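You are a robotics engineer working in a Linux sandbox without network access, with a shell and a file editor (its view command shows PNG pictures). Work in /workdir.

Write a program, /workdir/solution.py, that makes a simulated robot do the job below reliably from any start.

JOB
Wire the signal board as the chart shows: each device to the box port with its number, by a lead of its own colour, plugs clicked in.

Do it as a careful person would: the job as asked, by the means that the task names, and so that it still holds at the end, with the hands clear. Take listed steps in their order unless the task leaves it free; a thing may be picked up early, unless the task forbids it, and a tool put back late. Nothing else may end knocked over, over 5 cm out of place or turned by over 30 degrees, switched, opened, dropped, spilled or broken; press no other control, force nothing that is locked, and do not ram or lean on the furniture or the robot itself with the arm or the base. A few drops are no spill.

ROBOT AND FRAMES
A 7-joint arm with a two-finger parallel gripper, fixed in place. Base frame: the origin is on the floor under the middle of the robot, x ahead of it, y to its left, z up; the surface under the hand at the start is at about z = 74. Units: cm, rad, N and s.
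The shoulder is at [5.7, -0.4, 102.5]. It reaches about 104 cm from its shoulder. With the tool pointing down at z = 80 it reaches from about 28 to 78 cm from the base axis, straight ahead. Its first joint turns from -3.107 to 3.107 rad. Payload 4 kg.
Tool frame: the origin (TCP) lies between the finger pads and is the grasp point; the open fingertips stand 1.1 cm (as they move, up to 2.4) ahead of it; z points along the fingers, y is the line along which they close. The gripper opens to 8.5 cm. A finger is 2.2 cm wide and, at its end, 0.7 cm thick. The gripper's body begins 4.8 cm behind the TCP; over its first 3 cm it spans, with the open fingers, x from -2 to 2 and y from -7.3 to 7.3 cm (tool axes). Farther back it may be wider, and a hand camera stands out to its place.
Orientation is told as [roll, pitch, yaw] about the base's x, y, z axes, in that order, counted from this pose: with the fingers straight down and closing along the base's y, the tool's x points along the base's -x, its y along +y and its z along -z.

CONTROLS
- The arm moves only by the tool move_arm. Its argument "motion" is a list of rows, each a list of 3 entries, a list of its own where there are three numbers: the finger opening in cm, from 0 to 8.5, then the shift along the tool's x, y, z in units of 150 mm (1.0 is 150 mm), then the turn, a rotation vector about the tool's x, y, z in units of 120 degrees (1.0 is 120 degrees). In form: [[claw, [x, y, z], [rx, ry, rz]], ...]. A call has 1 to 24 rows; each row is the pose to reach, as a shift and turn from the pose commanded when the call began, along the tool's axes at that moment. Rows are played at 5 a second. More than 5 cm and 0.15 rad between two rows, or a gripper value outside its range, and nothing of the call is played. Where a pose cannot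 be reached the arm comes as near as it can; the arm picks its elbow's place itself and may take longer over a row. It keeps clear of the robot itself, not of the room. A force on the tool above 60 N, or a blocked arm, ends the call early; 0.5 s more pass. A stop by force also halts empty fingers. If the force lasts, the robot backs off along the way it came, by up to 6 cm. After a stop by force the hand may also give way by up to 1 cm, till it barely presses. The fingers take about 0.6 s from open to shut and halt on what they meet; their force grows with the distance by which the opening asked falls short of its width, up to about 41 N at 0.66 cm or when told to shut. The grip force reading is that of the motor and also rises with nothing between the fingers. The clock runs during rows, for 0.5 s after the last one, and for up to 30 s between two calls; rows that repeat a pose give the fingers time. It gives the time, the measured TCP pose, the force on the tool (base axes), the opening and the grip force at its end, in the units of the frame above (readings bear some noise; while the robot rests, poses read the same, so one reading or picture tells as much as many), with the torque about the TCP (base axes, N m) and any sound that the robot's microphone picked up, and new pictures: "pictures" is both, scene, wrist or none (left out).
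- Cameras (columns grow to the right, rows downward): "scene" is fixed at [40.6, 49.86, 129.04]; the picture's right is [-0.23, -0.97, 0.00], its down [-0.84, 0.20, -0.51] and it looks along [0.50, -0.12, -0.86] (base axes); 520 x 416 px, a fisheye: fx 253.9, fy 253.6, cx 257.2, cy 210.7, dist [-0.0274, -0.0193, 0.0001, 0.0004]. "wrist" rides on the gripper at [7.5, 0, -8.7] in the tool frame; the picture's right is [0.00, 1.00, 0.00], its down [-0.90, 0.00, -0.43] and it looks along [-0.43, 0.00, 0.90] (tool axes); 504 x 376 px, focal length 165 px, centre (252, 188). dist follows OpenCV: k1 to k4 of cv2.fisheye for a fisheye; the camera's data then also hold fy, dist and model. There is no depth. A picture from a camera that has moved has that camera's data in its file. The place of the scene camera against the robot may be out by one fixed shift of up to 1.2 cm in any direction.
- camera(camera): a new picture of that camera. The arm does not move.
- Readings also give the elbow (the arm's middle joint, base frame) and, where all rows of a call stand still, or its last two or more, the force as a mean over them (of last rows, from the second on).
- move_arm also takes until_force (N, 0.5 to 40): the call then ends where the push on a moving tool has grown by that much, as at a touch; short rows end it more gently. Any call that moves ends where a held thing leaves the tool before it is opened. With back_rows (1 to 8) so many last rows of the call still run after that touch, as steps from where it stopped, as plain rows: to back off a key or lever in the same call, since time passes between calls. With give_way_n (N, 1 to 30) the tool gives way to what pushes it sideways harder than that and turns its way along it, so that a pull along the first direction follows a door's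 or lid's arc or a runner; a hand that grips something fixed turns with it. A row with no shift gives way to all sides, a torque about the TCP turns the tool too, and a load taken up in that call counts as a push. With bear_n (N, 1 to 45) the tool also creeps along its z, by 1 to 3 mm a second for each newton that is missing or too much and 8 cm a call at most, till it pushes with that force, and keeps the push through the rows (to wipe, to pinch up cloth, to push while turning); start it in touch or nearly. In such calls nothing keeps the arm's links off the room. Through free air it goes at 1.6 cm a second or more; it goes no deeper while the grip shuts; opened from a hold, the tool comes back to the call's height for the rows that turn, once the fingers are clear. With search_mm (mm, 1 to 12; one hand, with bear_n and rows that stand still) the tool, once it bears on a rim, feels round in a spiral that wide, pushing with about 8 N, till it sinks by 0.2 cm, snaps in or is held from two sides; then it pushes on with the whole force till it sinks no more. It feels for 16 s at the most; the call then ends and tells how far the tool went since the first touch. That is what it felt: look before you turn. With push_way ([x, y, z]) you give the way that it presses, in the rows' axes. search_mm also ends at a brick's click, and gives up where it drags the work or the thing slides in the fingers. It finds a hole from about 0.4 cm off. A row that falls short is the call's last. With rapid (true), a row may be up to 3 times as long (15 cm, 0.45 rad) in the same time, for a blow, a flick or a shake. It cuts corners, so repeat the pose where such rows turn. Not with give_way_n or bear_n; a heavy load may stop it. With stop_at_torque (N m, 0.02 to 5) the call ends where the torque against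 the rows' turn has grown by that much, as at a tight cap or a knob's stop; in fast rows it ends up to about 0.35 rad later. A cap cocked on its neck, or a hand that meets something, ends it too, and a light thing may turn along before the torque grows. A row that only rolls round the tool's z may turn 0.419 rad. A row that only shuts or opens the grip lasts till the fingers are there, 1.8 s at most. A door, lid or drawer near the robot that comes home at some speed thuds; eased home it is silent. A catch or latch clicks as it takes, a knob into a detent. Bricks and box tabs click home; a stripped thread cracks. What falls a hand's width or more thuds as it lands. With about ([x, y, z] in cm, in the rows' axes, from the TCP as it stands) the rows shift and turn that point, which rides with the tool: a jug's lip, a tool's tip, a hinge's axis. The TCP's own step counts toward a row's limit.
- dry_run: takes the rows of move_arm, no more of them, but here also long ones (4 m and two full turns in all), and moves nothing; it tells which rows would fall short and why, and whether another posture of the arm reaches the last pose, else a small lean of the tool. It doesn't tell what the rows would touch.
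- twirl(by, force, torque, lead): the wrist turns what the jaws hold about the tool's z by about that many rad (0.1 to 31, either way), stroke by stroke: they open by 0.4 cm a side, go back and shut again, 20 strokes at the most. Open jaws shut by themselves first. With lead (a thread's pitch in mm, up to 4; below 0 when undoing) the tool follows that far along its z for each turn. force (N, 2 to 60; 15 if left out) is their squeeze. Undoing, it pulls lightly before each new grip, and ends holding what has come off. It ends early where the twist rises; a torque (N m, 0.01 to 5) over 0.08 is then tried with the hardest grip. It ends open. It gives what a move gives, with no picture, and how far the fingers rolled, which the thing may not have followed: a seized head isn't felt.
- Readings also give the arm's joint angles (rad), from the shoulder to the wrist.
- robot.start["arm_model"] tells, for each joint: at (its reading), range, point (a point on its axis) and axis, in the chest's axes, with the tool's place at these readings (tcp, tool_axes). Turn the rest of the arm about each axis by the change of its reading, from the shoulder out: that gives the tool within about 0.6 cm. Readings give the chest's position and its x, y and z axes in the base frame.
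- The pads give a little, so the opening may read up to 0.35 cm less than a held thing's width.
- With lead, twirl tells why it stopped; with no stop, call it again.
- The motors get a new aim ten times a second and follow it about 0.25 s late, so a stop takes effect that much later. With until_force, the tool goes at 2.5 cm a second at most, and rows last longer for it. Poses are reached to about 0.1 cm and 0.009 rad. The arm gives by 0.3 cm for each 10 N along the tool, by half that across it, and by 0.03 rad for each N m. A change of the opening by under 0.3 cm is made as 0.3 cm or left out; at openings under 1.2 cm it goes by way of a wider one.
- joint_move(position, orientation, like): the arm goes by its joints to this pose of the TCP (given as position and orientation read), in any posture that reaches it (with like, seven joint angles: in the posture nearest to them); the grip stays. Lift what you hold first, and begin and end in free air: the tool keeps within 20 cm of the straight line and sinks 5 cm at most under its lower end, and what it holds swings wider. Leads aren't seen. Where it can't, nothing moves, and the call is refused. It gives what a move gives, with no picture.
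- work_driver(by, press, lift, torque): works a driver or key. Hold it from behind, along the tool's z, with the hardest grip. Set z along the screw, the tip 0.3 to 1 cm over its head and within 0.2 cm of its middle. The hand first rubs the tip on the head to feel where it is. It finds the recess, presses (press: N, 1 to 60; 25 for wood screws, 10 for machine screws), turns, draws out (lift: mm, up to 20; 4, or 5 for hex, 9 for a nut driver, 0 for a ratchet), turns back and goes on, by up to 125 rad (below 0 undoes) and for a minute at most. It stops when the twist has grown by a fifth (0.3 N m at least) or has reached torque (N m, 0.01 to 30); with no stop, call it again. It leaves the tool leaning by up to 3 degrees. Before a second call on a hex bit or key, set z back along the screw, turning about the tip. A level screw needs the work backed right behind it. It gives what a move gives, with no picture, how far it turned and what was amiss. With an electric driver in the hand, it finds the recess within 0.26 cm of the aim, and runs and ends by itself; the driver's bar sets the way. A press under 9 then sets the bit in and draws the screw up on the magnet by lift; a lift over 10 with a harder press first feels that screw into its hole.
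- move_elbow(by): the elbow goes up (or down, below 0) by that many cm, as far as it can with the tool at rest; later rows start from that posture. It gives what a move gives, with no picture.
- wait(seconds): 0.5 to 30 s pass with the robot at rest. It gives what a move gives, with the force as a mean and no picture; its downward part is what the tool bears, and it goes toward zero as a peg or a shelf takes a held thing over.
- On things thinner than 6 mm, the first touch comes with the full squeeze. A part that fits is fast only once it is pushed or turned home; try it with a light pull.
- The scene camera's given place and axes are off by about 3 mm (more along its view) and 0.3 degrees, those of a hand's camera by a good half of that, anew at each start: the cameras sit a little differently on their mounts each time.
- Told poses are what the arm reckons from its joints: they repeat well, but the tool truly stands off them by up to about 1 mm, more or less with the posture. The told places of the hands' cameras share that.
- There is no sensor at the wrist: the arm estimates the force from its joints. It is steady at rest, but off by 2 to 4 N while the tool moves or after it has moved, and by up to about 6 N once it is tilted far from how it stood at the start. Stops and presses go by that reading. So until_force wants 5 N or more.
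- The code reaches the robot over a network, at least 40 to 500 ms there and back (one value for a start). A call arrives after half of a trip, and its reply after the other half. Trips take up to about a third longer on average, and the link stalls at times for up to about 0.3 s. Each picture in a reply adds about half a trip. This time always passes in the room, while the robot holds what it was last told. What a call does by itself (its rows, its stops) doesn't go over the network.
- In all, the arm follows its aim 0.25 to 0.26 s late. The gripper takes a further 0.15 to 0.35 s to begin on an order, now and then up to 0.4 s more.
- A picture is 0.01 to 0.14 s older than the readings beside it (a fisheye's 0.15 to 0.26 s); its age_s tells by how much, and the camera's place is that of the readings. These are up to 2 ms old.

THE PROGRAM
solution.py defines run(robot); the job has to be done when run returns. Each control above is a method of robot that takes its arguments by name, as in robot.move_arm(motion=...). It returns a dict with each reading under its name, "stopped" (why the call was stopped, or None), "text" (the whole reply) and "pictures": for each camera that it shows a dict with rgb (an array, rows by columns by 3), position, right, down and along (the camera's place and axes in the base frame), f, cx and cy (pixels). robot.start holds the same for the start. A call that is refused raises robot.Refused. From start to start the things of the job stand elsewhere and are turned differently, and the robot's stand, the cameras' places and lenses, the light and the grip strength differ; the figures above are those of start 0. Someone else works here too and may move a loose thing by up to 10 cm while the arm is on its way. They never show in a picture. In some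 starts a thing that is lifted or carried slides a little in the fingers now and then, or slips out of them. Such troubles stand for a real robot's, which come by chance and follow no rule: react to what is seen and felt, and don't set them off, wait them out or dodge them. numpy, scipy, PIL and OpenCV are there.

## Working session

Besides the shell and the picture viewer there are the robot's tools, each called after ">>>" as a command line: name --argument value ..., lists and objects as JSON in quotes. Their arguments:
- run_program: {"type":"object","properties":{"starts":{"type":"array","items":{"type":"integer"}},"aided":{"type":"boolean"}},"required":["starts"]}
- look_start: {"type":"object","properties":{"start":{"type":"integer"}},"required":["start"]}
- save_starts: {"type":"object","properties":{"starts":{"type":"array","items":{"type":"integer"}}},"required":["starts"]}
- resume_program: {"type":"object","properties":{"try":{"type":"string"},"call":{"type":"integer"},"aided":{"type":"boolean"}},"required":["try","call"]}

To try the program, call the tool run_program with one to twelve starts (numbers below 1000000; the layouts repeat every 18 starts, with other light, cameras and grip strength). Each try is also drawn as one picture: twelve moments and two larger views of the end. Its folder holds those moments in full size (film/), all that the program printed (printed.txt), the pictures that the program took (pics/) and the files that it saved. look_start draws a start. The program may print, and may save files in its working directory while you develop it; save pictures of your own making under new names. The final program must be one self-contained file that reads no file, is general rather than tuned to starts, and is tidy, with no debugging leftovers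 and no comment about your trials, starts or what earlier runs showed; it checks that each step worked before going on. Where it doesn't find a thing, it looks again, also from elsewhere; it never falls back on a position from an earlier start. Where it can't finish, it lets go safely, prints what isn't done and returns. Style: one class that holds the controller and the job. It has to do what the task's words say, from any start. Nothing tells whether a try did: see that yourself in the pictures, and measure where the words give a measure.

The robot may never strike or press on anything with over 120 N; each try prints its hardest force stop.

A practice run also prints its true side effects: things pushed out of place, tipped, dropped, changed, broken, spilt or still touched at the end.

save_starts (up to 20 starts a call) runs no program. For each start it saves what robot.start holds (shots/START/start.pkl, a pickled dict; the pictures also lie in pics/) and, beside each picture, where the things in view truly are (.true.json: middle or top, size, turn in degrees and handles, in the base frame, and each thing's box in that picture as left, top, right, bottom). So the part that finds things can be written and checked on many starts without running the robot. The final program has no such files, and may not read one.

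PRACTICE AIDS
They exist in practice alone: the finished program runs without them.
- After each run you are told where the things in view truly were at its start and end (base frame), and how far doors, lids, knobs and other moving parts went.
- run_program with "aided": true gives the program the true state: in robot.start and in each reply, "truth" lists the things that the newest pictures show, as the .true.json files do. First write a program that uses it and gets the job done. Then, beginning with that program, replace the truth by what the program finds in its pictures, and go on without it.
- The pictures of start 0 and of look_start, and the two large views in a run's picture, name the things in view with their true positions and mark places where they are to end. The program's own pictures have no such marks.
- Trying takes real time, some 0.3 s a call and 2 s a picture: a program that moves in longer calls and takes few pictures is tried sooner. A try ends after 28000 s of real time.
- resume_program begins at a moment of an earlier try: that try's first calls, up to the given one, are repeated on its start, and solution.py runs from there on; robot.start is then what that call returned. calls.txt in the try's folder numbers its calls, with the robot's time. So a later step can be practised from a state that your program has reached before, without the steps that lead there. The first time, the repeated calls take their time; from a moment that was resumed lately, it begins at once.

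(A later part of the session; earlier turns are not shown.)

```bash
cd /workdir; ls; ls src runs; wc -l src/*; cat build.sh; cat src/00_head.py src/10_kin.py
```

```text
__pycache__
build.sh
core.py
d_a.py
d_b.py
d_survey.py
dev_common.py
e1.py
e2.py
e3.py
geo.py
lib.py
mk.sh
off.py
pics
runs
sheet.py
shots
shots.py
solution.py
src
start0
t_cal.py
t_plug.py
v
view.py
runs:
002_start0
003_start0
004_start0
005_start0
006_start0
007_start0
008_start0
009_start0
010_start14
010_start15
011_start1
011_start12
011_start17
011_start2
011_start3
011_start4
011_start6
011_start9
012_start0
012_start1
013_start0
014_start0
014_start1
014_start2
014_start4

src:
00_head.py
10_kin.py
20_motion.py
30_pictures.py
40_board.py
50_plugs.py
60_grasp.py
70_insert.py
80_job.py
  177 src/00_head.py
  167 src/10_kin.py
  163 src/20_motion.py
   59 src/30_pictures.py
  163 src/40_board.py
  200 src/50_plugs.py
  140 src/60_grasp.py
  127 src/70_insert.py
  136 src/80_job.py
 1332 total
#!/bin/bash
# build.sh            -> final solution.py ; build.sh dev_file -> dev solution.py
cd /workdir
cat $(ls src/*.py | grep -v 99_) > core.py
if [ -z "$1" ]; then cat core.py src/99_tail.py > solution.py; else cat core.py dev_common.py "$1" > solution.py; fi
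python3 -m py_compile solution.py
"""Wires the signal board: each device to the box port with its number.

Lengths are in cm, angles in rad, forces in N.  The board's frame has its origin
in the socket of the middle device, u towards the box, v to the left and w up.
"""
from types import SimpleNamespace as Record

import cv2
import numpy as np
from scipy.optimize import least_squares, linear_sum_assignment
from scipy.spatial.transform import Rotation

UP = np.array([0.0, 0.0, 1.0])
DOWN_AXES = np.diag([1.0, -1.0, -1.0])      # fingers down, camera on the far side
TOLD_AXES = np.diag([-1.0, 1.0, -1.0])      # the pose that orientations are told from

# The board, in its own frame.
SLOTS = 9
PITCH = 4.2
BOARD_HEIGHT = 4.0
PORT_U = 9.1
PORT_LABEL_U = 5.9
DEVICE_LABEL_U = -2.8
LABEL_SIZE = 2.7
DEVICE_SPAN = (-4.35, 1.6, 1.6)             # from u, to u, half width
BOX_SPAN = (4.25, 10.85, 19.0)
PLATE_SPAN = (-5.9, 11.2, 20.3)

# The chart, which leans back on its stand.
CHART_SIZE = (42.0, 29.7)
CHART_LEAN = np.radians(30)
CHART_TILES = (3.85, 9.5, 19.6)             # from, to along its slope, half width

# A plug along its axis, from the middle of its coloured barrel.
PLUG_RADIUS = 0.8
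TIP = 3.1
PIN_LENGTH = 1.0
TAIL = -2.25
BARREL = ((-1.15, 0.8), (1.15, 0.8))        # both rims of each part: place, radius
BOOT = ((TAIL, 0.3), (-1.15, 0.55))
NUT = ((1.15, 0.78), (2.1, 0.78))
PIN = ((2.1, 0.41), (TIP, 0.41))
CABLE_LENGTH = 30.0
COLOURS = ("yellow", "blue", "red")

# The hand, in the tool frame.
FINGER_END = 2.4
FINGER_HALF_WIDTH = 1.1
BITE = 0.62                                 # how far the fingers reach below a lying plug's axis
READY = 2.9                                 # opening that fits between the plugs of a pair


class Trouble(Exception):
    """A step did not work out; the message says which."""


def unit(v):
    v = np.asarray(v, float)
    return v / np.maximum(np.linalg.norm(v, axis=-1, keepdims=True), 1e-9)


def length(v):
    return np.linalg.norm(v, axis=-1)


def wrap(angle):
    return (angle + np.pi) % (2 * np.pi) - np.pi


def level(heading):
    """The level unit vector with this heading."""
    return np.stack([np.cos(heading), np.sin(heading), np.zeros_like(heading)], -1)


def heading_of(v):
    return np.arctan2(v[..., 1], v[..., 0])


def grid(*choices):
    """All combinations of the choices, one array for each."""
    return [a.ravel() for a in np.meshgrid(*choices, indexing="ij")]


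def ramp(x, low, high):
    return np.clip((x - low) / (high - low), 0.0, 1.0)


def turn(vector):
    return Rotation.from_rotvec(vector).as_matrix()


def turn_between(start, end):
    """The rotation vector, in base axes, that takes one set of axes to another."""
    return Rotation.from_matrix(end @ np.swapaxes(start, -1, -2)).as_rotvec()


def attitude(angles):
    """Tool axes from [heading of the camera's side, lean of the fingers towards it, roll]."""
    angles = np.asarray(angles, float) * [1, -1, 1]
    flat = Rotation.from_euler("ZYX", angles.reshape(-1, 3)).as_matrix() @ DOWN_AXES
    return flat.reshape(angles.shape[:-1] + (3, 3))


def angles_of(axes):
    return Rotation.from_matrix(axes @ DOWN_AXES).as_euler("ZYX") * [1, -1, 1]


def axes_from(z, x):
    """Tool axes with this z, and x as near to the given one as it can be."""
    z = unit(z)
    x = unit(x - z * np.dot(x, z))
    return np.column_stack([x, np.cross(z, x), z])


def segment_distance(points, a, b):
    share = np.clip((points - a) @ (b - a) / max(np.dot(b - a, b - a), 1e-9), 0, 1)
    return length(points - a - share[..., None] * (b - a))


def box_distance(points, low, high):
    out = np.maximum(np.asarray(low) - points, points - np.asarray(high))
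    return length(np.maximum(out, 0)) + np.minimum(out.max(-1), 0)


def sample(image, pixels):
    """Interpolated values of an image at an array of (column, row) positions."""
    flat = np.asarray(pixels, np.float32).reshape(-1, 2)
    count = len(flat)
    flat = np.concatenate([flat, np.zeros((-count % 1024, 2), np.float32)]).reshape(-1, 1024, 2)
    values = cv2.remap(image, flat, None, cv2.INTER_LINEAR, borderMode=cv2.BORDER_CONSTANT)
    return values.reshape((-1,) + image.shape[2:])[:count].reshape(pixels.shape[:-1] + image.shape[2:])


def correlate(image, pattern, floor):
    """Normalised correlation that stays near zero where the image varies by less than the floor."""
    pattern = (pattern - pattern.mean()) / (pattern.std() * pattern.size)
    window = np.full(pattern.shape, 1 / pattern.size, np.float32)
    mean, square = (cv2.matchTemplate(i, window, cv2.TM_CCORR) for i in (image, image * image))
    spread = np.sqrt(np.maximum(square - mean * mean, 0) + floor ** 2)
    return cv2.matchTemplate(image, pattern.astype(np.float32), cv2.TM_CCORR) / spread


def peak(score):
    """Row and column of the highest value, to a fraction (None at the border), and that value."""
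    row, column = np.unravel_index(np.argmax(score), score.shape)
    top = score[row, column]
    if not (0 < row < score.shape[0] - 1 and 0 < column < score.shape[1] - 1):
        return None, top
    before = np.array([score[row - 1, column], score[row, column - 1]])
    after = np.array([score[row + 1, column], score[row, column + 1]])
    return np.array([row, column]) + (after - before) / (2 * (2 * top - before - after) + 1e-9), top


class SignalBoardJob:
    """The arm's controller and the wiring job."""

    def __init__(self, robot):
        self.robot = robot
        self.board = None
        self.chart = None
        self.table = 74.0
        self.edge = -np.inf
        self.white = np.ones(3, np.float32)
        self.wires = []
        self.sweep = 1
        self.seated = set()
        self.loose = []
        self.stale = []
        self.held = None
        self.ground = self.clutter = None
        self.bias = {"device": np.zeros(3), "port": np.zeros(3)}
        self.note(robot.start)
        self.aim = (self.position, self.axes)
        self.opening = min(8.5, robot.start["grip_width"])
        self.read_arm_model(robot.start)
        self.read_camera_mount(robot.start["pictures"]["wrist"])

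    # ------------------------------------------------------------ kinematics

    def read_arm_model(self, start):
        model = start["arm_model"]
        chest, origin = np.array(start["chest axes"]).T, np.array(start["chest position"])
        axis = unit(model["axis"]) @ chest.T
        cross = np.array([np.cross(np.eye(3), a) for a in axis])
        low, high = np.array(model["range"]).T
        self.arm = Record(
            zero=np.array(model["at"]), low=low, high=high, axis=axis,
            cross=cross, cross2=cross @ cross,
            point=np.array(model["point"]) @ chest.T + origin,
            tcp=chest @ model["tcp"] + origin, axes=chest @ np.array(model["tool_axes"]).T)

    def forward(self, joints):
        """TCP, tool axes, joint points and joint axes for each row of joint angles."""
        arm, count = self.arm, len(joints)
        change = joints - arm.zero
        steps = (np.eye(3) + np.sin(change)[..., None, None] * arm.cross
                 + (1 - np.cos(change))[..., None, None] * arm.cross2)
        rotation, shift = np.tile(np.eye(3), (count, 1, 1)), np.zeros((count, 3))
        points, axes = np.zeros((count, 7, 3)), np.zeros((count, 7, 3))
        for i in range(7):
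            points[:, i] = rotation @ arm.point[i] + shift
            axes[:, i] = rotation @ arm.axis[i]
            rotation = rotation @ steps[:, i]
            shift = points[:, i] - rotation @ arm.point[i]
        return rotation @ arm.tcp + shift, rotation @ arm.axes, points, axes

    def approach_joints(self, joints, positions, axes, rounds, margin=0.02, relax=0.0):
        """Least-motion steps towards the poses, as the arm makes them; gives joints and misses."""
        low, high = self.arm.low + margin, self.arm.high - margin
        for done in range(rounds + 1):
            tcp, tool, points, joint_axes = self.forward(joints)
            error = np.hstack([(positions - tcp) / 30, turn_between(tool, axes)])
            miss = length(error)
            if done == rounds:
                return joints, miss
            error *= np.minimum(1, 0.4 / np.maximum(miss, 1e-9))[:, None]
            swing = np.cross(joint_axes, tcp[:, None] - points) / 30
            jacobian = np.concatenate([swing, joint_axes], 2).transpose(0, 2, 1)
            wish = np.zeros_like(joints)
            if done < rounds - 4:
                wish[:, 2] = -relax * joints[:, 2]
            free = np.ones_like(joints)
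            for _ in range(2):
                usable = jacobian * free[:, None]
                rest = error - (usable @ wish[..., None])[..., 0]
                gram = usable @ usable.transpose(0, 2, 1) + 1e-3 * np.eye(6)
                step = wish * free + (usable.transpose(0, 2, 1) @ np.linalg.solve(gram, rest[..., None]))[..., 0]
                blocked = ((joints + step < low) | (joints + step > high)) & (free > 0)
                if not blocked.any():
                    break
                free[blocked] = 0
            joints = np.clip(joints + step, low, high)

    def postures(self, positions, axes):
        """Elbow-up joint angles for each pose, and how awkward they are (inf: out of reach)."""
        away = positions - self.arm.point[0]
        azimuth = np.arctan2(away[:, 1], away[:, 0])
        seeds = np.tile([0.0, 0.7, 0.0, 1.3, 0.0, 1.1, 0.0], (len(positions), 1))
        seeds[:, 0] = azimuth
        seeds[:, 6] = np.clip(wrap(angles_of(axes)[:, 0] - azimuth), -2.6, 2.6)
        joints, miss = self.approach_joints(seeds, positions, axes, 26, margin=0.1, relax=0.3)
        return joints, np.where(miss < 0.003, self.awkwardness(joints), np.inf)

    def awkwardness(self, joints):
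        """Grows near joint limits, with a straight wrist or elbow, and with the elbow aside."""
        room = np.minimum(joints - self.arm.low, self.arm.high - joints)
        return (ramp(room, 0.4, 0.0).sum(-1) + 2 * ramp(np.abs(joints[..., 5]), 0.45, 0.1)
                + 1.5 * ramp(joints[..., 3], 0.55, 0.15) + 0.5 * joints[..., 2] ** 2)

    def follow(self, joints, positions, axes):
        """Joint angles along paths (path, step, ...) and whether the arm can keep to each."""
        joints = np.array(np.broadcast_to(joints, (len(positions), 7)))
        track, sound = [], np.ones(len(positions), bool)
        for step in range(positions.shape[1]):
            after, miss = self.approach_joints(joints, positions[:, step], axes[:, step], 3)
            sound &= (miss < 0.006) & (np.abs(after - joints).max(1) < 0.9)
            track.append(after)
            joints = after
        return np.stack(track, 1), sound

    # ------------------------------------------------------------- clearance

    @staticmethod
    def hand_balls(opening):
        """Balls (x, y, z, radius) that fill the hand; the first 24 are the finger pads."""
        half, pads, rest = opening / 2, [], []
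        end = FINGER_END - 1.3 * (opening / 8.5) ** 3
        for side in (-1, 1):
            for x in (-0.8, 0.0, 0.8):
                for z, radius in ((0.33, 0.35), (1.1, 0.42), (2.0, 0.46), (3.0, 0.5)):
                    pads.append((x * (1.1 - radius) / 0.8, side * (half + radius), end - z, radius))
            knuckle = 5.3 + 0.17 * half
            for x in (-0.6, 0.6):
                rest.append((x, side * (half + 0.7), end - 4.5, 0.8))
                for share in (0.0, 0.33, 0.67, 1.0):
                    y = half + 2.3 + share * (knuckle - half - 2.3)
                    rest.append((x, side * y, end - 5.1 - 4.4 * share, 0.85))
            rest += [(x, side * (0.5 * half + 0.8), z, 0.8) for x in (-1.1, 1.1) for z in (-4.0, -5.8)]
            rest += [(0, side * 2.4, -8.8, 2.1), (0, side * 0.8, -7.0, 2.0)]
            rest += [(-4.6, side * 0.8, z, 1.35) for z in (-10.1, -12.0)]
            rest += [(6.9, side * y, -16.0, 1.8) for y in (1.0, 3.0)]
        rest += [(0, 0, z, 3.9) for z in (-13.0, -16.5, -20.0, -24.0)]
        rest += [(0, 0, -30.0, 5.2), (8.7, 0, -10.5, 1.95), (5.5, 0, -12.2, 1.0)]
        return np.array(pads + rest)

    def hand_at(self, positions, axes, opening, with_plug=True):
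        balls = self.hand_balls(opening)
        if self.held is not None and with_plug:
            balls = np.vstack([balls] + [[*(self.held.centre + s * self.held.way), 0.5] for s in (1.5, TIP - 0.5)])
        return positions[..., None, :] + balls[:, :3] @ np.swapaxes(axes, -1, -2), balls[:, 3]

    def to_board(self, points):
        return (points - self.board.origin) @ self.board.axes

    def from_board(self, points):
        return self.board.origin + np.asarray(points, float) @ self.board.axes.T

    def fixture_gap(self, points):
        """Distance to the board, the plugs in it, the chart and the benches next door."""
        if self.board is None:
            return points[..., 2] - self.table - 10
        local = self.to_board(points)
        gap = np.maximum(64 - np.abs(local[..., 1]), local[..., 2] - 12)
        row = (DEVICE_SPAN[0], DEVICE_SPAN[1], PITCH * (SLOTS - 1) / 2 + DEVICE_SPAN[2])
        fittings = (DEVICE_SPAN[0] - 1.4, DEVICE_SPAN[0], row[2])
        for (near, far, half), top in ((row, 0), (BOX_SPAN, 0), (fittings, -0.7), (PLATE_SPAN, -3.4)):
            gap = np.minimum(gap, box_distance(local, (near, -half, -9), (far, half, top)))
        for socket in self.seated:
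            u, v, _ = self.socket_local(socket)
            aside = np.hypot(local[..., 0] - u, local[..., 1] - v)
            gap = np.minimum(gap, np.hypot(aside, np.maximum(local[..., 2] - 3.2, 0)) - 0.9)
        if self.chart is not None:
            on_chart = (points - self.chart.origin) @ self.chart.axes
            gap = np.minimum(gap, box_distance(on_chart, self.chart.low, self.chart.high))
        return gap

    def arm_gap(self, joints):
        """Least distance of the forearm from the table and the fixtures."""
        points = self.forward(joints.reshape(-1, 7))[2]
        shares = np.linspace(0, 1, 4)[:, None]
        forearm = points[:, None, 3] * (1 - shares) + points[:, None, 5] * shares
        gap = np.minimum(self.fixture_gap(forearm), forearm[..., 2] - self.table - 4)
        return (gap.min(1) - 5.5).reshape(joints.shape[:-1])

    def tangle(self, points, radii):
        """How deep balls reach into the space that the plugged leads take up."""
        depth = np.zeros(points.shape[:-1])
        for centre, reach in self.arches():
            depth = np.maximum(depth, radii + reach - length(points - centre))
        return depth

    def arches(self):
        """Balls along the likely course of each plugged lead."""
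        balls = []
        for wire in self.wires:
            if wire.device in self.seated:
                start = self.socket_point(wire.device)
                span = (self.socket_point(wire.port) - start) * (wire.port in self.seated)
                height = 0.85 * np.sqrt(CABLE_LENGTH ** 2 - span @ span) / 2 if span.any() else 3.0
                for angle in np.linspace(0.15, np.pi - 0.15, 13):
                    rise = np.sin(angle)
                    balls.append((start + span * (1 - np.cos(angle)) / 2 + (3.5 + height * rise) * UP, 0.6 + 1.6 * rise))
        return balls
```

```bash
cd /workdir; cat src/20_motion.py src/30_pictures.py
```

```text
    # ---------------------------------------------------------------- motion

    def note(self, reply):
        self.reply = reply
        self.position = np.array(reply["position"], float)
        self.axes = Rotation.from_euler("xyz", reply["orientation"]).as_matrix() @ TOLD_AXES
        self.joints = np.array(reply["joint angles"], float)

    def play(self, poses, opening=None, **options):
        """Plays poses as rows; False where the arm was stopped or fell short."""
        if opening is not None:
            self.opening = opening
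        for first in range(0, len(poses), 24):
            position, axes = self.aim
            chunk = poses[first:first + 24]
            rows = [[float(self.opening), (axes.T @ (p - position) / 15).tolist(),
                     (axes.T @ turn_between(axes, a) / np.radians(120)).tolist()] for p, a in chunk]
            self.note(self.robot.move_arm(motion=rows, **options))
            if self.reply["stopped"] or "out of reach" in self.reply["text"]:
                self.aim = (self.position, self.axes)
                return False
            self.aim = chunk[-1]
        return True

    def line(self, position, axes=None, step=3.0, start=None):
        """Poses along a straight line from the commanded pose."""
        from_position, from_axes = self.aim if start is None else start
        vector = np.zeros(3) if axes is None else turn_between(from_axes, axes)
        count = int(max(1, np.ceil(length(position - from_position) / step), np.ceil(length(vector) / 0.13)))
        return [(from_position + (position - from_position) * k / count, turn(vector * k / count) @ from_axes)
                for k in range(1, count + 1)]

    def glide(self, position, axes=None, step=3.0, rest=0, **options):
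        poses = self.line(position, axes, step)
        return self.play(poses + poses[-1:] * rest, **options)

    def grip(self, opening):
        self.play([self.aim] * 3, opening=opening)
        return self.reply["grip_width"]

    def station(self, position, axes):
        """A pose as [x, y, z, heading, lean, roll], its heading unwound as the last joint needs it."""
        angles = angles_of(axes)
        away = position - self.arm.point[0]
        azimuth = np.arctan2(away[1], away[0])
        angles[0] = azimuth + wrap(angles[0] - azimuth)
        return np.concatenate([position, angles])

    def here(self):
        station = self.station(*self.aim)
        azimuth = np.arctan2(station[1] - self.arm.point[0, 1], station[0] - self.arm.point[0, 0])
        station[3] += 2 * np.pi * np.round((azimuth + self.joints[6] - station[3]) / (2 * np.pi))
        return station

    @staticmethod
    def spread(stations, count=None, step=4.5):
        """Evenly timed stations along a chain of them, at the speed that rows allow."""
        stations = np.array(stations)
        legs = np.diff(stations, axis=0)
        rows = np.maximum(length(legs[:, :3]) / step, (length(legs[:, 3:5]) + np.abs(legs[:, 5])) / 0.14) + 1e-6
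        if count is None:
            rows = np.ceil(rows - 1e-3) + 1e-6
            count = max(1, int(rows.sum()))
        clock = np.concatenate([[0], np.cumsum(rows)])
        times = np.linspace(0, clock[-1], count + 1)[1:]
        return np.column_stack([np.interp(times, clock, column) for column in stations.T]), clock[-1]

    def rate_routes(self, chains, joints, count=28):
        """Cost of each chain of stations (inf: not possible) and the joint angles at its end."""
        spread = [self.spread(chain, count) for chain in chains]
        stations = np.array([s for s, _ in spread])
        axes = attitude(stations[..., 3:])
        track, sound = self.follow(joints, stations[..., :3], axes)
        cost = np.full(len(chains), np.inf)
        if sound.any():
            points, radii = self.hand_at(stations[sound, :, :3], axes[sound], min(self.opening, READY))
            gap = (np.minimum(self.fixture_gap(points), points[..., 2] - self.table - 0.5) - radii).min(2)
            allowed = np.minimum(1.5, np.minimum(gap[:, :1], gap[:, -1:]) - 0.3)
            clear = (gap > np.maximum(allowed, 0)).all(1) & (self.arm_gap(track[sound]) > 1).all(1)
            rows = np.array([r for _, r in spread])[sound]
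            brush = self.tangle(points, radii).max(2).mean(1) * rows
            awkward = self.awkwardness(track[sound])
            cost[sound] = np.where(clear, rows + 3 * brush + 4 * awkward.max(1) + 6 * awkward[:, -1], np.inf)
        return cost, track[:, -1]

    def raised(self, station, height, pull, upright):
        """The station at that height, drawn towards the robot and stood more upright."""
        out = station.copy()
        out[2] = max(station[2], self.table + height)
        out[:2] -= pull * unit(station[:2] - self.arm.point[0, :2])
        out[4:] *= 1 - upright
        return out

    def routes(self, start, goal):
        """Chains of stations that lead from start to goal, directly or over the top."""
        chains = [[start, goal]]
        for height in (12, 20, 28):
            for pull in (0, 10, 20):
                for upright in (0, 1):
                    ends = [self.raised(s, height, pull * ramp(length(s[:2]), 40, 60), upright) for s in (start, goal)]
                    chains.append([start, ends[0], ends[1], goal])
                    chains.append([start, (ends[0] + ends[1]) / 2, goal])
        return chains

    def play_stations(self, chain, rest=0):
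        """Plays a chain of stations; with a plug in hand, smoothed so that its lead does not swing."""
        if self.held is None:
            parts = [self.spread(chain)[0]]
        else:
            stations = np.vstack([chain[0], self.spread(chain, step=3.5)[0]])
            cuts = np.linspace(0, len(stations) - 1, int(np.ceil((len(stations) - 1) / 19)) + 1).astype(int)
            parts = [sum(stations[np.clip(np.arange(a + 1, b + 5) - lag, a, b)] for lag in range(5)) / 5
                     for a, b in zip(cuts, cuts[1:])]
        parts[-1] = np.vstack([parts[-1]] + [parts[-1][-1:]] * rest)
        return all(self.play(list(zip(part[:, :3], attitude(part[:, 3:])))) for part in parts)

    def swing(self, position, axes, joints):
        """A joint move in free air to a pose in the given posture."""
        orientation = Rotation.from_matrix(axes @ TOLD_AXES).as_euler("xyz")
        try:
            self.note(self.robot.joint_move(position=position.tolist(), orientation=orientation.tolist(),
                                            like=joints.tolist()))
        except self.robot.Refused:
            return False
        self.aim = (self.position, self.axes)
        return not self.reply["stopped"]

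    def raise_elbow(self):
        try:
            self.note(self.robot.move_elbow(by=30))
        except self.robot.Refused:
            return
        self.aim = (self.position, self.axes)

    def take_route(self, plan, rest=1):
        """Plays the best of the chains that plan(here) offers; False if none is possible."""
        for attempt in range(2):
            chains, extra = plan(self.here())
            cost, ends = self.rate_routes(chains, self.joints)
            best = int(np.argmin(cost + extra))
            drifted = attempt == 0 and abs(self.joints[2]) > 0.5 and abs(ends[best, 2]) > 0.8
            if np.isfinite(cost[best]) and not drifted:
                if self.play_stations(chains[best], rest):
                    return True
                if self.reply["stopped"]:
                    raise Trouble("the hand was stopped on its way: " + self.reply["stopped"])
            self.raise_elbow()
        return False

    def travel(self, position, axes, rest=1):
        """Moves the hand through free air to a pose; False if there is no way."""
        return self.take_route(lambda here: (self.routes(here, self.station(position, axes)), 0), rest)

    def take_ready_posture(self):
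        """Brings the arm, from any posture, to the elbow-up one with the camera on the far side."""
        for position in (np.array([42.0, 0.5 * self.position[1], self.table + 32]), self.position + 4 * UP):
            for heading in (0.0, np.sign(self.joints[6]) * 1.5):
                axes = attitude([heading, 0.2, 0])
                joints, awkward = self.postures(position[None], axes[None])
                if np.isfinite(awkward[0]) and self.swing(position, axes, joints[0]):
                    return
        self.raise_elbow()

    # -------------------------------------------------------------- pictures

    def read_camera_mount(self, picture):
        axes = np.column_stack([picture["right"], picture["down"], picture["along"]])
        self.mount = Record(position=self.axes.T @ (picture["position"] - self.position),
                            axes=Rotation.from_matrix(self.axes.T @ axes).as_matrix())

    def shoot(self):
        """A wrist picture with the tool's pose and a mask of what the hand does not hide."""
        reply = self.robot.camera(camera="wrist")
        if "position" in reply:
            self.note(reply)
        picture = reply["pictures"]["wrist"]
        rgb = np.asarray(picture["rgb"], np.float32)
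        rows, columns = np.indices(rgb.shape[:2])
        free = rows < picture["cy"] + 4 + 0.6 * np.maximum(np.abs(columns - picture["cx"]) - 50, 0)
        return Record(rgb=rgb, free=free.astype(np.float32), f=picture["f"], tcp=self.position, tool=self.axes, tints={},
                      centre=np.array([picture["cx"], picture["cy"]]) - 0.5)

    def eye(self, shot, mount=None):
        mount = mount or self.mount
        return shot.tcp + shot.tool @ mount.position, shot.tool @ mount.axes

    def project(self, shot, points, mount=None):
        position, axes = self.eye(shot, mount)
        local = (points - position) @ axes
        return shot.centre + shot.f * local[..., :2] / np.maximum(local[..., 2:], 1e-3)

    def rays(self, shot, pixels):
        flat = (pixels - shot.centre) / shot.f
        return unit(np.concatenate([flat, np.ones_like(flat[..., :1])], -1) @ self.eye(shot)[1].T)

    def look(self, target, distance, heading, lean=0.0, strict=1.0):
        """Takes a picture of a point from about this distance and attitude; None if it can't."""
        shots = self.look_from([target], distance, heading, lean, strict)
        return shots and shots[0]

    def look_from(self, targets, distance, heading, lean, strict):
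        """Takes a picture of each point, all in one attitude; None if it can't."""
        wishes = np.column_stack(grid([0, -0.5, 0.5, -1.0, 1.0, -1.6, 1.6], [0, 0.25, 0.5, 0.75, -0.25],
                                      [0, -0.25, 0.25, -0.5, 0.5], [0, 4, 9]))
        axes = attitude(np.array([heading, lean, 0]) + wishes[:, :3])
        offsets = -(distance + wishes[:, 3:]) * axes[:, :, 2] - axes @ self.mount.position
        cost = strict * np.abs(wishes) @ [1.2, 3.0, 3.0, 0.25]
        order = np.argsort(cost)
        for batch in (order[:60], order):
            total = cost[batch] + np.max([self.pose_cost(target + offsets[batch], axes[batch], READY, margin=2.0)
                                          for target in targets], 0)
            if total.min() < cost[batch].max() + 1:
                break
        for k in batch[np.argsort(total)[:min(3, np.isfinite(total).sum())]]:
            shots = []
            for target in targets:
                if self.travel(target + offsets[k], axes[k], rest=2):
                    shots.append(self.shoot())
            if len(shots) == len(targets):
                return shots
        return None
```

```bash
cd /workdir; cat src/40_board.py src/50_plugs.py
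```

```text
    # ----------------------------------------------------------------- board

    @staticmethod
    def slot_v(slot):
        return PITCH * ((SLOTS - 1) / 2 - slot)

    def socket_local(self, socket):
        row, slot = socket
        return np.array([PORT_U if row == "port" else 0.0, self.slot_v(slot), 0.0])

    def socket_point(self, socket):
        return self.from_board(self.socket_local(socket))

    @staticmethod
    def saturation(rgb):
        return (rgb.max(-1) - rgb.min(-1)) / (rgb.max(-1) + 10)

    def spot_board(self, shot):
        """Rough board pose from one picture, by matching its pattern from above; None if unseen."""
        scale = 3.0
        u, v = np.meshgrid(np.arange(-6, 12, 1 / scale), np.arange(-21, 21, 1 / scale), indexing="ij")
        across = np.abs((v + PITCH / 2) % PITCH - PITCH / 2)
        in_row = np.abs(v) < PITCH * SLOTS / 2
        device = in_row & (across < DEVICE_SPAN[2]) & (u > DEVICE_SPAN[0]) & (u < DEVICE_SPAN[1])
        label = in_row & (across < LABEL_SIZE / 2) & (
            np.minimum(np.abs(u - PORT_LABEL_U), np.abs(u - DEVICE_LABEL_U)) < LABEL_SIZE / 2)
        box = in_row & (u > BOX_SPAN[0]) & (u < BOX_SPAN[1])
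        grey = np.where(label, 0.7, np.where(box, 0.15, np.where(device, 0.5, np.where(in_row, 0.45, 0.8))))
        patterns = [cv2.GaussianBlur(p.astype(np.float32), (0, 0), 1) for p in (grey, device & ~label)]
        a, b = np.meshgrid(np.arange(-38, 38, 1 / scale), np.arange(-55, 55, 1 / scale), indexing="ij")
        images = (shot.rgb.mean(-1) * shot.free / 255, self.saturation(shot.rgb) * shot.free)
        best = (0.9, None)
        for height in self.table + BOARD_HEIGHT + np.array([0.0, -2.0, 2.0]):
            for heading in np.radians(np.arange(-30, 31, 2)):
                axes = turn(heading * UP)
                points = np.array([60.0, 0, height]) + np.stack([a, b, 0 * a], -1) @ axes.T
                pixels = self.project(shot, points)
                score = sum(correlate(sample(image, pixels), pattern, 0.04) for image, pattern in zip(images, patterns))
                peak = np.unravel_index(np.argmax(score), score.shape)
                if score[peak] > best[0]:
                    best = (score[peak], Record(origin=points[peak] + axes @ [6, 21, 0], axes=axes))
        return best[1]

    def patch(self, shot, image, centre, half, scale):
        """The image as seen from above on a square of the board's top, far side up."""
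        steps = np.arange(half * scale, -half * scale - 1, -1) / scale
        u, v = np.meshgrid(steps, steps, indexing="ij")
        return sample(image, self.project(shot, self.from_board(centre + np.stack([u, v, 0 * u], -1))))

    def sight_marks(self, shot, search):
        """Pairs of a board point and its pixel, for the labels and holes that show clearly."""
        scale, pairs = 20, []
        pale = 1 - self.saturation(shot.rgb)
        bright = shot.rgb.mean(-1) / np.percentile(shot.rgb, 95)
        steps = np.arange(-34, 35) / scale
        u, v = np.meshgrid(steps, steps)
        inset, radius = LABEL_SIZE / 2 - np.maximum(np.abs(u), np.abs(v)), np.hypot(u, v)[16:-16, 16:-16]
        square, disc = (edge * np.exp(-(edge / 0.16) ** 2) for edge in (inset, 0.5 - radius))
        ring = (1 - ((radius - 0.47) / 0.15) ** 2) * np.exp(-0.5 * ((radius - 0.47) / 0.15) ** 2)
        for row, image, pattern, floor in ((PORT_LABEL_U, bright, square, 0.1), (DEVICE_LABEL_U, pale, square, 0.1),
                                           (0.0, pale, disc, 0.1), (PORT_U, bright, ring, 0.02)):
            for slot in range(SLOTS):
                point, half = np.array([row, self.slot_v(slot), 0]), len(pattern) // 2 / scale + search
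                if self.patch(shot, shot.free, point, half, 2).min() < 0.9:
                    continue
                score = correlate(self.patch(shot, image, point, half, scale), pattern, floor)
                offset, height = peak(score)
                if offset is not None and height > 0.1:
                    seen = point + np.append(len(score) // 2 - offset, 0) / scale
                    pairs.append((point, self.project(shot, self.from_board(seen))))
        return pairs

    def feel_height(self):
        """The height of the box's top, by a light touch of the shut fingers; None if there is none."""
        spot = self.from_board([PORT_U - 1.2, self.slot_v(3.5), 0]) + FINGER_END * UP
        axes = attitude([heading_of(spot), 0.0, 0.0])
        self.opening = 1.3
        felt = None
        if self.travel(spot + 2.0 * UP, axes, rest=2):
            self.glide(spot + 0.8 * UP, rest=1)
            if not self.glide(spot - 1.2 * UP, step=0.15, until_force=6):
                felt = self.position[2] - FINGER_END
            self.glide(spot + 5 * UP, opening=READY)
        return felt

    def calibrate(self, shots):
        """Fits the board's pose and the camera's mount to the marks in these pictures."""
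        mount, board, change = self.mount, self.board, np.zeros(10)

        def misfit(change, views):
            self.mount = Record(position=mount.position + mount.axes @ change[:3], axes=mount.axes @ turn(change[3:6]))
            self.board = Record(origin=board.origin + change[6:9], axes=turn(change[9] * UP) @ board.axes)
            errors = [(self.project(shot, self.from_board(points)) - pixels).ravel() for shot, points, pixels in views]
            return np.concatenate([np.concatenate(errors) / 0.8, change[:3] / [0.15, 0.15, 0.35], change[3:6] / 0.002])

        for search in (1.1, 0.4):
            sighted = [(shot, self.sight_marks(shot, search)) for shot in shots]
            views = [(shot, *map(np.array, zip(*pairs))) for shot, pairs in sighted if pairs]
            if sum(len(points) for _, points, _ in views) < 50:
                return False
            change = least_squares(misfit, change, loss="soft_l1", args=(views,)).x
            errors = misfit(change, views)
        self.table = self.board.origin[2] - BOARD_HEIGHT
        return np.median(np.abs(errors)) < 0.7

    def find_chart(self, shot):
        """Places the chart, as an obstacle, by its row of coloured tiles."""
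        image = self.saturation(shot.rgb) * shot.free
        slope, width = np.arange(0.5, 13, 0.5), np.arange(-60, 60, 0.5)
        tiles = np.outer((slope > CHART_TILES[0]) & (slope < CHART_TILES[1]),
                         np.abs(np.arange(-22, 22.1, 0.5)) < CHART_TILES[2]).astype(np.float32)
        distances, best = np.arange(14, 56, 0.7), 0.5
        for heading in np.radians(np.arange(-40, 41, 2.5)):
            axes = self.board.axes @ turn(heading * UP) @ turn([0, CHART_LEAN, 0])
            feet = self.from_board([0, 0, -BOARD_HEIGHT]) + np.outer(distances, np.cross(axes[:, 1], UP))
            points = feet[:, None, None] + slope[:, None, None] * axes[:, 2] + width[:, None] * axes[:, 1]
            strips = sample(image, self.project(shot, points)).reshape(-1, len(width))
            score = correlate(strips, tiles, 0.1)[::len(slope)]
            row, column = np.unravel_index(np.argmax(score), score.shape)
            if score[row, column] > best:
                best = score[row, column]
                self.chart = Record(origin=feet[row] + (width[column] + 22) * axes[:, 1], axes=axes,
                                    low=(-0.8, -CHART_SIZE[0] / 2 - 1, -12), high=(16, CHART_SIZE[0] / 2 + 1, CHART_SIZE[1] + 1))
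        return best > 0.5

    def read_table(self, shot):
        """Notes the table's tint, as the neutral colour, and where its front edge runs."""
        u, v = np.meshgrid(np.arange(PLATE_SPAN[0] - 1, -45, -0.25), np.arange(-40, 40, 0.5), indexing="ij")
        pixels = self.project(shot, self.from_board(np.stack([u, v, 0 * u - BOARD_HEIGHT], -1)))
        colour = np.median(sample(shot.rgb, pixels), axis=1)
        near = np.median(colour[:20], axis=0)
        self.white = near / near.mean()
        beyond = np.abs(colour - near).mean(1) > 0.3 * near.mean()
        self.edge = u[np.argmax(beyond) if beyond.any() else -1, 0]

    def read_wiring(self, shots):
        """One wire for each device: its socket, the port with the same number and its colour."""
        likeness, votes, tints = np.zeros((SLOTS, SLOTS)), np.zeros((SLOTS, SLOTS)), np.zeros((SLOTS, len(COLOURS)))
        for shot in shots:
            def label(row, slot, half):
                point = np.array([row, self.slot_v(slot), 0])
                if self.patch(shot, shot.free, point, LABEL_SIZE / 2, 4).min() > 0.9:
                    return self.patch(shot, shot.rgb.mean(-1), point, half, 10)
                return None

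            ports = [label(PORT_LABEL_U, slot, 1.0) for slot in range(SLOTS)]
            for slot in range(SLOTS):
                device = label(DEVICE_LABEL_U, slot, 1.2)
                if device is None:
                    continue
                top = self.from_board([[-0.9, self.slot_v(slot) + side, 0] for side in (-0.9, 0.9)])
                tints[slot] += [sample(self.tint(shot, colour), self.project(shot, top)).sum() for colour in COLOURS]
                for number, port in enumerate(ports):
                    if port is not None:
                        likeness[slot, number] += correlate(device, port, 2.0).max()
                        votes[slot, number] += 1
        likeness /= np.maximum(votes, 1)
        numbers = linear_sum_assignment(-likeness)[1]
        if likeness[np.arange(SLOTS), numbers].min() < 0.75 or tints.max(1).min() < 1:
            return None
        return [Record(device=("device", slot), port=("port", int(number)), colour=COLOURS[np.argmax(tints[slot])])
                for slot, number in enumerate(numbers)]

    # ----------------------------------------------------------------- plugs

    def tint(self, shot, colour):
        """How surely each pixel has this colour of lead, or is as "dark" as a pin, from 0 to 1."""
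        if colour not in shot.tints:
            red, green, blue = np.moveaxis(shot.rgb / self.white, -1, 0)
            top = np.maximum(np.maximum(red, green), blue)
            light = np.percentile(top[shot.free > 0], 80)
            if colour == "dark":
                shot.tints[colour] = ramp(top / light, 0.75, 0.25).astype(np.float32)
            else:
                excess = {"yellow": np.minimum(red - blue, 1.3 * (green - blue)) - 1.5 * np.maximum(green - red, 0),
                          "blue": np.minimum(blue - red, 1.7 * (blue - green)),
                          "red": np.minimum(red - blue, 1.3 * (red - green) - 0.6 * np.maximum(green - blue, 0))}[colour]
                shot.tints[colour] = ramp(excess / (top + 0.1 * light), 0.12, 0.5).astype(np.float32)
        return shot.tints[colour]

    def from_above(self, shot, image, middle, reach, scale, height):
        """The image laid on a level square at that height, and the places of its cells."""
        steps = np.arange(-reach * scale, reach * scale + 1) / scale
        x, y = np.meshgrid(steps + middle[0], steps + middle[1], indexing="ij")
        points = np.stack([x, y, 0 * x + height], -1)
        return sample(image, self.project(shot, points)), points

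    def plug_score(self, shot, colour, centres, ways):
        """How much each pose looks like a plug in the picture: about 1 for a clear one."""
        sight = unit(centres - self.eye(shot)[0])
        side = unit(np.cross(ways, sight))
        frame = np.stack([ways, side, np.cross(ways, side)], -2)

        def mean(name, spots):
            pixels = self.project(shot, centres[..., None, :] + np.array(spots) @ frame)
            return (sample(self.tint(shot, name), pixels) * sample(shot.free, pixels)).mean(-1)

        barrel = mean(colour, [(s, k, np.sqrt(0.64 - k * k)) for s in (-0.85, 0, 0.85) for k in (-0.55, 0, 0.55)])
        beside = mean(colour, [(s, k, 0) for s in (-0.8, 0, 0.8) for k in (-1.2, 1.2)] + [(-2.2, -0.9, 0), (-2.2, 0.9, 0)])
        nut = mean(colour, [(1.75, -0.3, 0.7), (1.75, 0.3, 0.7), (2.7, 0, 0.3)])
        boot = mean(colour, [(-1.8, 0, 0.3), (-2.3, 0, 0.2)])
        pin = mean("dark", [(2.6, 0, 0.3), (2.9, 0, 0.2)])
        around = mean("dark", [(2.9, -1.0, 0), (2.9, 1.0, 0)])
        return barrel * (0.45 + 0.15 * boot + 0.4 * pin) - 0.4 * beside - 0.4 * nut - 0.1 * around

    def spot_plugs(self, shot, colours=COLOURS, height=None):
        """The plugs in one picture, taken to lie level at this height."""
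        scale, found = 5, []
        height = self.table + PLUG_RADIUS if height is None else height
        eye = self.eye(shot)[0]
        middle = eye + shot.tool[:, 2] * (eye[2] - height) / max(-shot.tool[2, 2], 0.5)
        ways = level(np.radians(np.arange(0, 360, 10)))
        shifts = np.array([(x, y, 0) for x in np.arange(-0.8, 0.81, 0.2) for y in np.arange(-0.8, 0.81, 0.2)])
        for colour in colours:
            view, points = self.from_above(shot, self.tint(shot, colour) * shot.free, middle, 36, scale, height)
            depth = cv2.distanceTransform((view > 0.45).astype(np.uint8), cv2.DIST_L2, 5) / scale
            depth[(depth > 1.9) | (length(points - eye) > 2.0 * (eye[2] - height)) | self.hidden(points, eye)] = 0
            for _ in range(24):
                cell = np.unravel_index(np.argmax(depth), depth.shape)
                if depth[cell] < 0.55:
                    break
                depth[length(points - points[cell]) < 1.5] = 0
                centres, tried = np.broadcast_arrays(points[cell] + shifts[:, None], ways)
                score = self.plug_score(shot, colour, centres, tried)
                best = np.unravel_index(np.argmax(score), score.shape)
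                if score[best] > 0.55:
                    found.append(Record(colour=colour, centre=centres[best], way=tried[best], score=score[best]))
        return self.distinct(found)

    def hidden(self, points, eye):
        """Which points the devices or the chart cover, seen from the eye."""
        covered = np.zeros(points.shape[:-1], bool)
        start, ends = self.to_board(eye), self.to_board(points)
        for height in (0.0, -1.0, -2.0, -3.0):
            crossing = start + (ends - start) * ((height - start[2]) / (ends[..., 2:] - start[2]))
            covered |= ((np.abs(crossing[..., 1]) < PITCH * SLOTS / 2) & (crossing[..., 0] < DEVICE_SPAN[1])
                        & (crossing[..., 0] > DEVICE_SPAN[0] - (1.0 if height < 0 else 0)) & (ends[..., 2] < height))
        if self.chart is not None:
            start, ends = ((p - self.chart.origin) @ self.chart.axes for p in (eye, points))
            crossing = start + (ends - start) * (start[0] / (start[0] - ends[..., :1] - 1e-6))
            covered |= (ends[..., 0] > 0) & (np.abs(crossing[..., 1]) < CHART_SIZE[0] / 2)
        return covered | (np.abs(self.to_board(points)[..., 1]) > 62)

    @staticmethod
    def distinct(plugs):
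        kept = []
        for plug in sorted(plugs, key=lambda p: -p.score):
            if all(length(plug.centre - other.centre) > 1.45 for other in kept):
                kept.append(plug)
        return kept

    def outline_distance(self, shot, pixels, centre, way, part):
        """Signed distance, in pixels, from the outline of one part of a plug."""
        frame = axes_from(way, np.cross(way, centre - self.eye(shot)[0]))
        circle = level(np.arange(16) * np.pi / 8) @ frame.T
        rims = self.project(shot, np.concatenate([centre + place * way + radius * circle for place, radius in part]))
        corners = rims[cv2.convexHull(rims.astype(np.float32), returnPoints=False)[:, 0]]
        normals = unit(np.roll(corners, -1, 0) - corners) @ [[0, -1], [1, 0]]
        return (pixels @ normals.T - (corners * normals).sum(1)).max(1)

    def fit_plug(self, shots, plug, stiffness, side=None):
        """Fits a plug's outline to the pictures.

        Its pose changes along, across and above itself, then in yaw and pitch; the
        stiffness tells how firmly each of these five is held to the given pose.
        """
        side = unit(np.cross(UP, plug.way)) if side is None else side
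        frame = np.array([plug.way, side, np.cross(plug.way, side)])

        def pose(change):
            return plug.centre + change[:3] @ frame, unit(frame[0] + change[3:] @ frame[1:] / TIP)

        def misfit(change, views):
            centre, way = pose(change)
            errors = [change * stiffness]
            for shot, pixels, tint, dark, weight in views:
                barrel, boot, nut, pin = (ramp(self.outline_distance(shot, pixels, centre, way, part), 1.2, -1.2)
                                          for part in (BARREL, BOOT, NUT, PIN))
                facing = np.dot(way, self.eye(shot)[0] - centre) > 0
                body = np.maximum(barrel, boot) * (1 - nut * facing)
                errors += [weight[0] * (body - tint), weight[1] * (1 - nut) * (pin - dark)]
            return np.concatenate(errors)

        change = np.zeros(5)
        for margin in (0.7, 0.35):
            centre, way = pose(change)
            views = []
            for shot in shots:
                size = shot.f / np.dot(centre - self.eye(shot)[0], self.eye(shot)[1][:, 2])
                steps = np.arange(-int(5 * size), 5 * size, max(1, int(size / 7)))
                pixels = np.round(self.project(shot, centre)) + np.stack(np.meshgrid(steps, steps), -1).reshape(-1, 2)
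                gap = [self.outline_distance(shot, pixels, centre, way, part) / size for part in (BARREL, NUT, PIN)]
                weight = np.array([gap[0] < margin, (gap[2] < margin) & (gap[1] > 0.1) & (gap[0] > 0.1)])
                weight = weight * sample(shot.free, pixels) * (steps[1] - steps[0]) * 7 / size
                used = weight.any(0)
                if used.any():
                    views.append((shot, pixels[used], *(sample(self.tint(shot, name), pixels[used])
                                                        for name in (plug.colour, "dark")), weight[:, used]))
            change = least_squares(misfit, change, args=(views,), loss="soft_l1", f_scale=0.5, max_nfev=12, xtol=1e-3).x
        centre, way = pose(change)
        score = min(self.plug_score(shot, plug.colour, centre, way) for shot in shots)
        return Record(colour=plug.colour, centre=centre, way=way, score=score, change=change)

    def measure(self, shots, colour, around, reach):
        """The plugs of this colour near a point, in any attitude, from two pictures."""
        def best_of(centres, ways):
            centres, ways = np.broadcast_arrays(centres[:, None], ways)
            score = sum(self.plug_score(shot, colour, centres, ways) for shot in shots) / len(shots)
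            score[centres[..., 2] + TIP * ways[..., 2] < self.table] = 0
            best = np.unravel_index(np.argmax(score), score.shape)
            return Record(colour=colour, centre=centres[best], way=ways[best], score=score[best])

        def directions(headings, pitches):
            headings, pitches = grid(headings, pitches)
            return np.cos(pitches)[:, None] * level(headings) + np.sin(pitches)[:, None] * UP

        eye, height = self.eye(shots[0])[0], self.table + PLUG_RADIUS
        view, points = self.from_above(shots[0], self.tint(shots[0], colour) * shots[0].free, around, int(reach) + 4, 5, height)
        depth = cv2.distanceTransform((view > 0.45).astype(np.uint8), cv2.DIST_L2, 5) / 5
        solid = cv2.erode(self.tint(shots[1], colour), np.ones((5, 5)))
        shifts = np.column_stack(grid(*[[-0.6, -0.3, 0, 0.3, 0.6]] * 2, [-0.3, 0, 0.3]))
        found = []
        for _ in range(40):
            cell = np.unravel_index(np.argmax(depth), depth.shape)
            if depth[cell] < 0.55:
                break
            depth[length(points - points[cell]) < 1.0] = 0
            centres = points[cell] + np.outer(np.arange(0, 9, 0.35), (eye - points[cell]) / (eye[2] - height))
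            centres = centres[(sample(solid, self.project(shots[1], centres)) > 0.5) & (self.fixture_gap(centres) > 0.3)
                              & (length((centres - around)[:, :2]) < reach + 1)]
            if len(centres):
                plug = best_of(centres, directions(np.radians(np.arange(0, 360, 15)), np.radians(np.arange(-75, 31, 15))))
                if plug.score > 0.35:
                    near = np.array([-0.15, 0, 0.15])
                    found.append(best_of(plug.centre + shifts, directions(heading_of(plug.way) + near, np.arcsin(plug.way[2]) + near)))
        plugs = [self.fit_plug(shots, plug, 1.0) for plug in self.distinct(found)[:5] if plug.score > 0.55]
        for k, plug in enumerate(plugs):
            if plug.centre[2] < height + 0.15 and abs(plug.way[2]) < 0.06:
                flat = Record(colour=colour, centre=np.append(plug.centre[:2], height), way=level(heading_of(plug.way)))
                plugs[k] = self.fit_plug(shots, flat, np.array([1, 1, 1000, 1, 1000]))
        return self.distinct([plug for plug in plugs if plug.score > 0.55])

    def in_clear_view(self, shot, points):
        eye = self.eye(shot)[0]
        pixels = self.project(shot, points)
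        inside = (np.abs(pixels - shot.centre) < shot.centre - 12).all(-1) & (sample(shot.free, pixels - [0, -10]) > 0.9)
        return inside & (length(points - eye) < 1.7 * (eye[2] - self.table)) & ~self.hidden(points, eye)

    def take_stock(self, shot):
        """Brings the list of loose plugs and the map of what lies on the table up to date."""
        found = [plug for plug in self.spot_plugs(shot) if plug.score > 0.65]
        unseen = [plug for plug in self.loose if not self.in_clear_view(shot, plug.centre)]
        self.loose = self.distinct(found + unseen)
        coloured = cv2.dilate(np.max([self.tint(shot, colour) for colour in COLOURS], 0), np.ones((3, 3)))
        seen = self.in_clear_view(shot, self.ground)
        self.clutter[seen] = sample(coloured, self.project(shot, self.ground[seen])) > 0.5
        return found

    def room_at(self, points):
        """Distance on the table to the nearest lead seen there."""
        room = cv2.distanceTransform((~self.clutter).astype(np.uint8), cv2.DIST_L2, 5) * 0.4
        return sample(room, (points - self.ground[0, 0]) @ self.board.axes[:, 1::-1] / 0.4)
```

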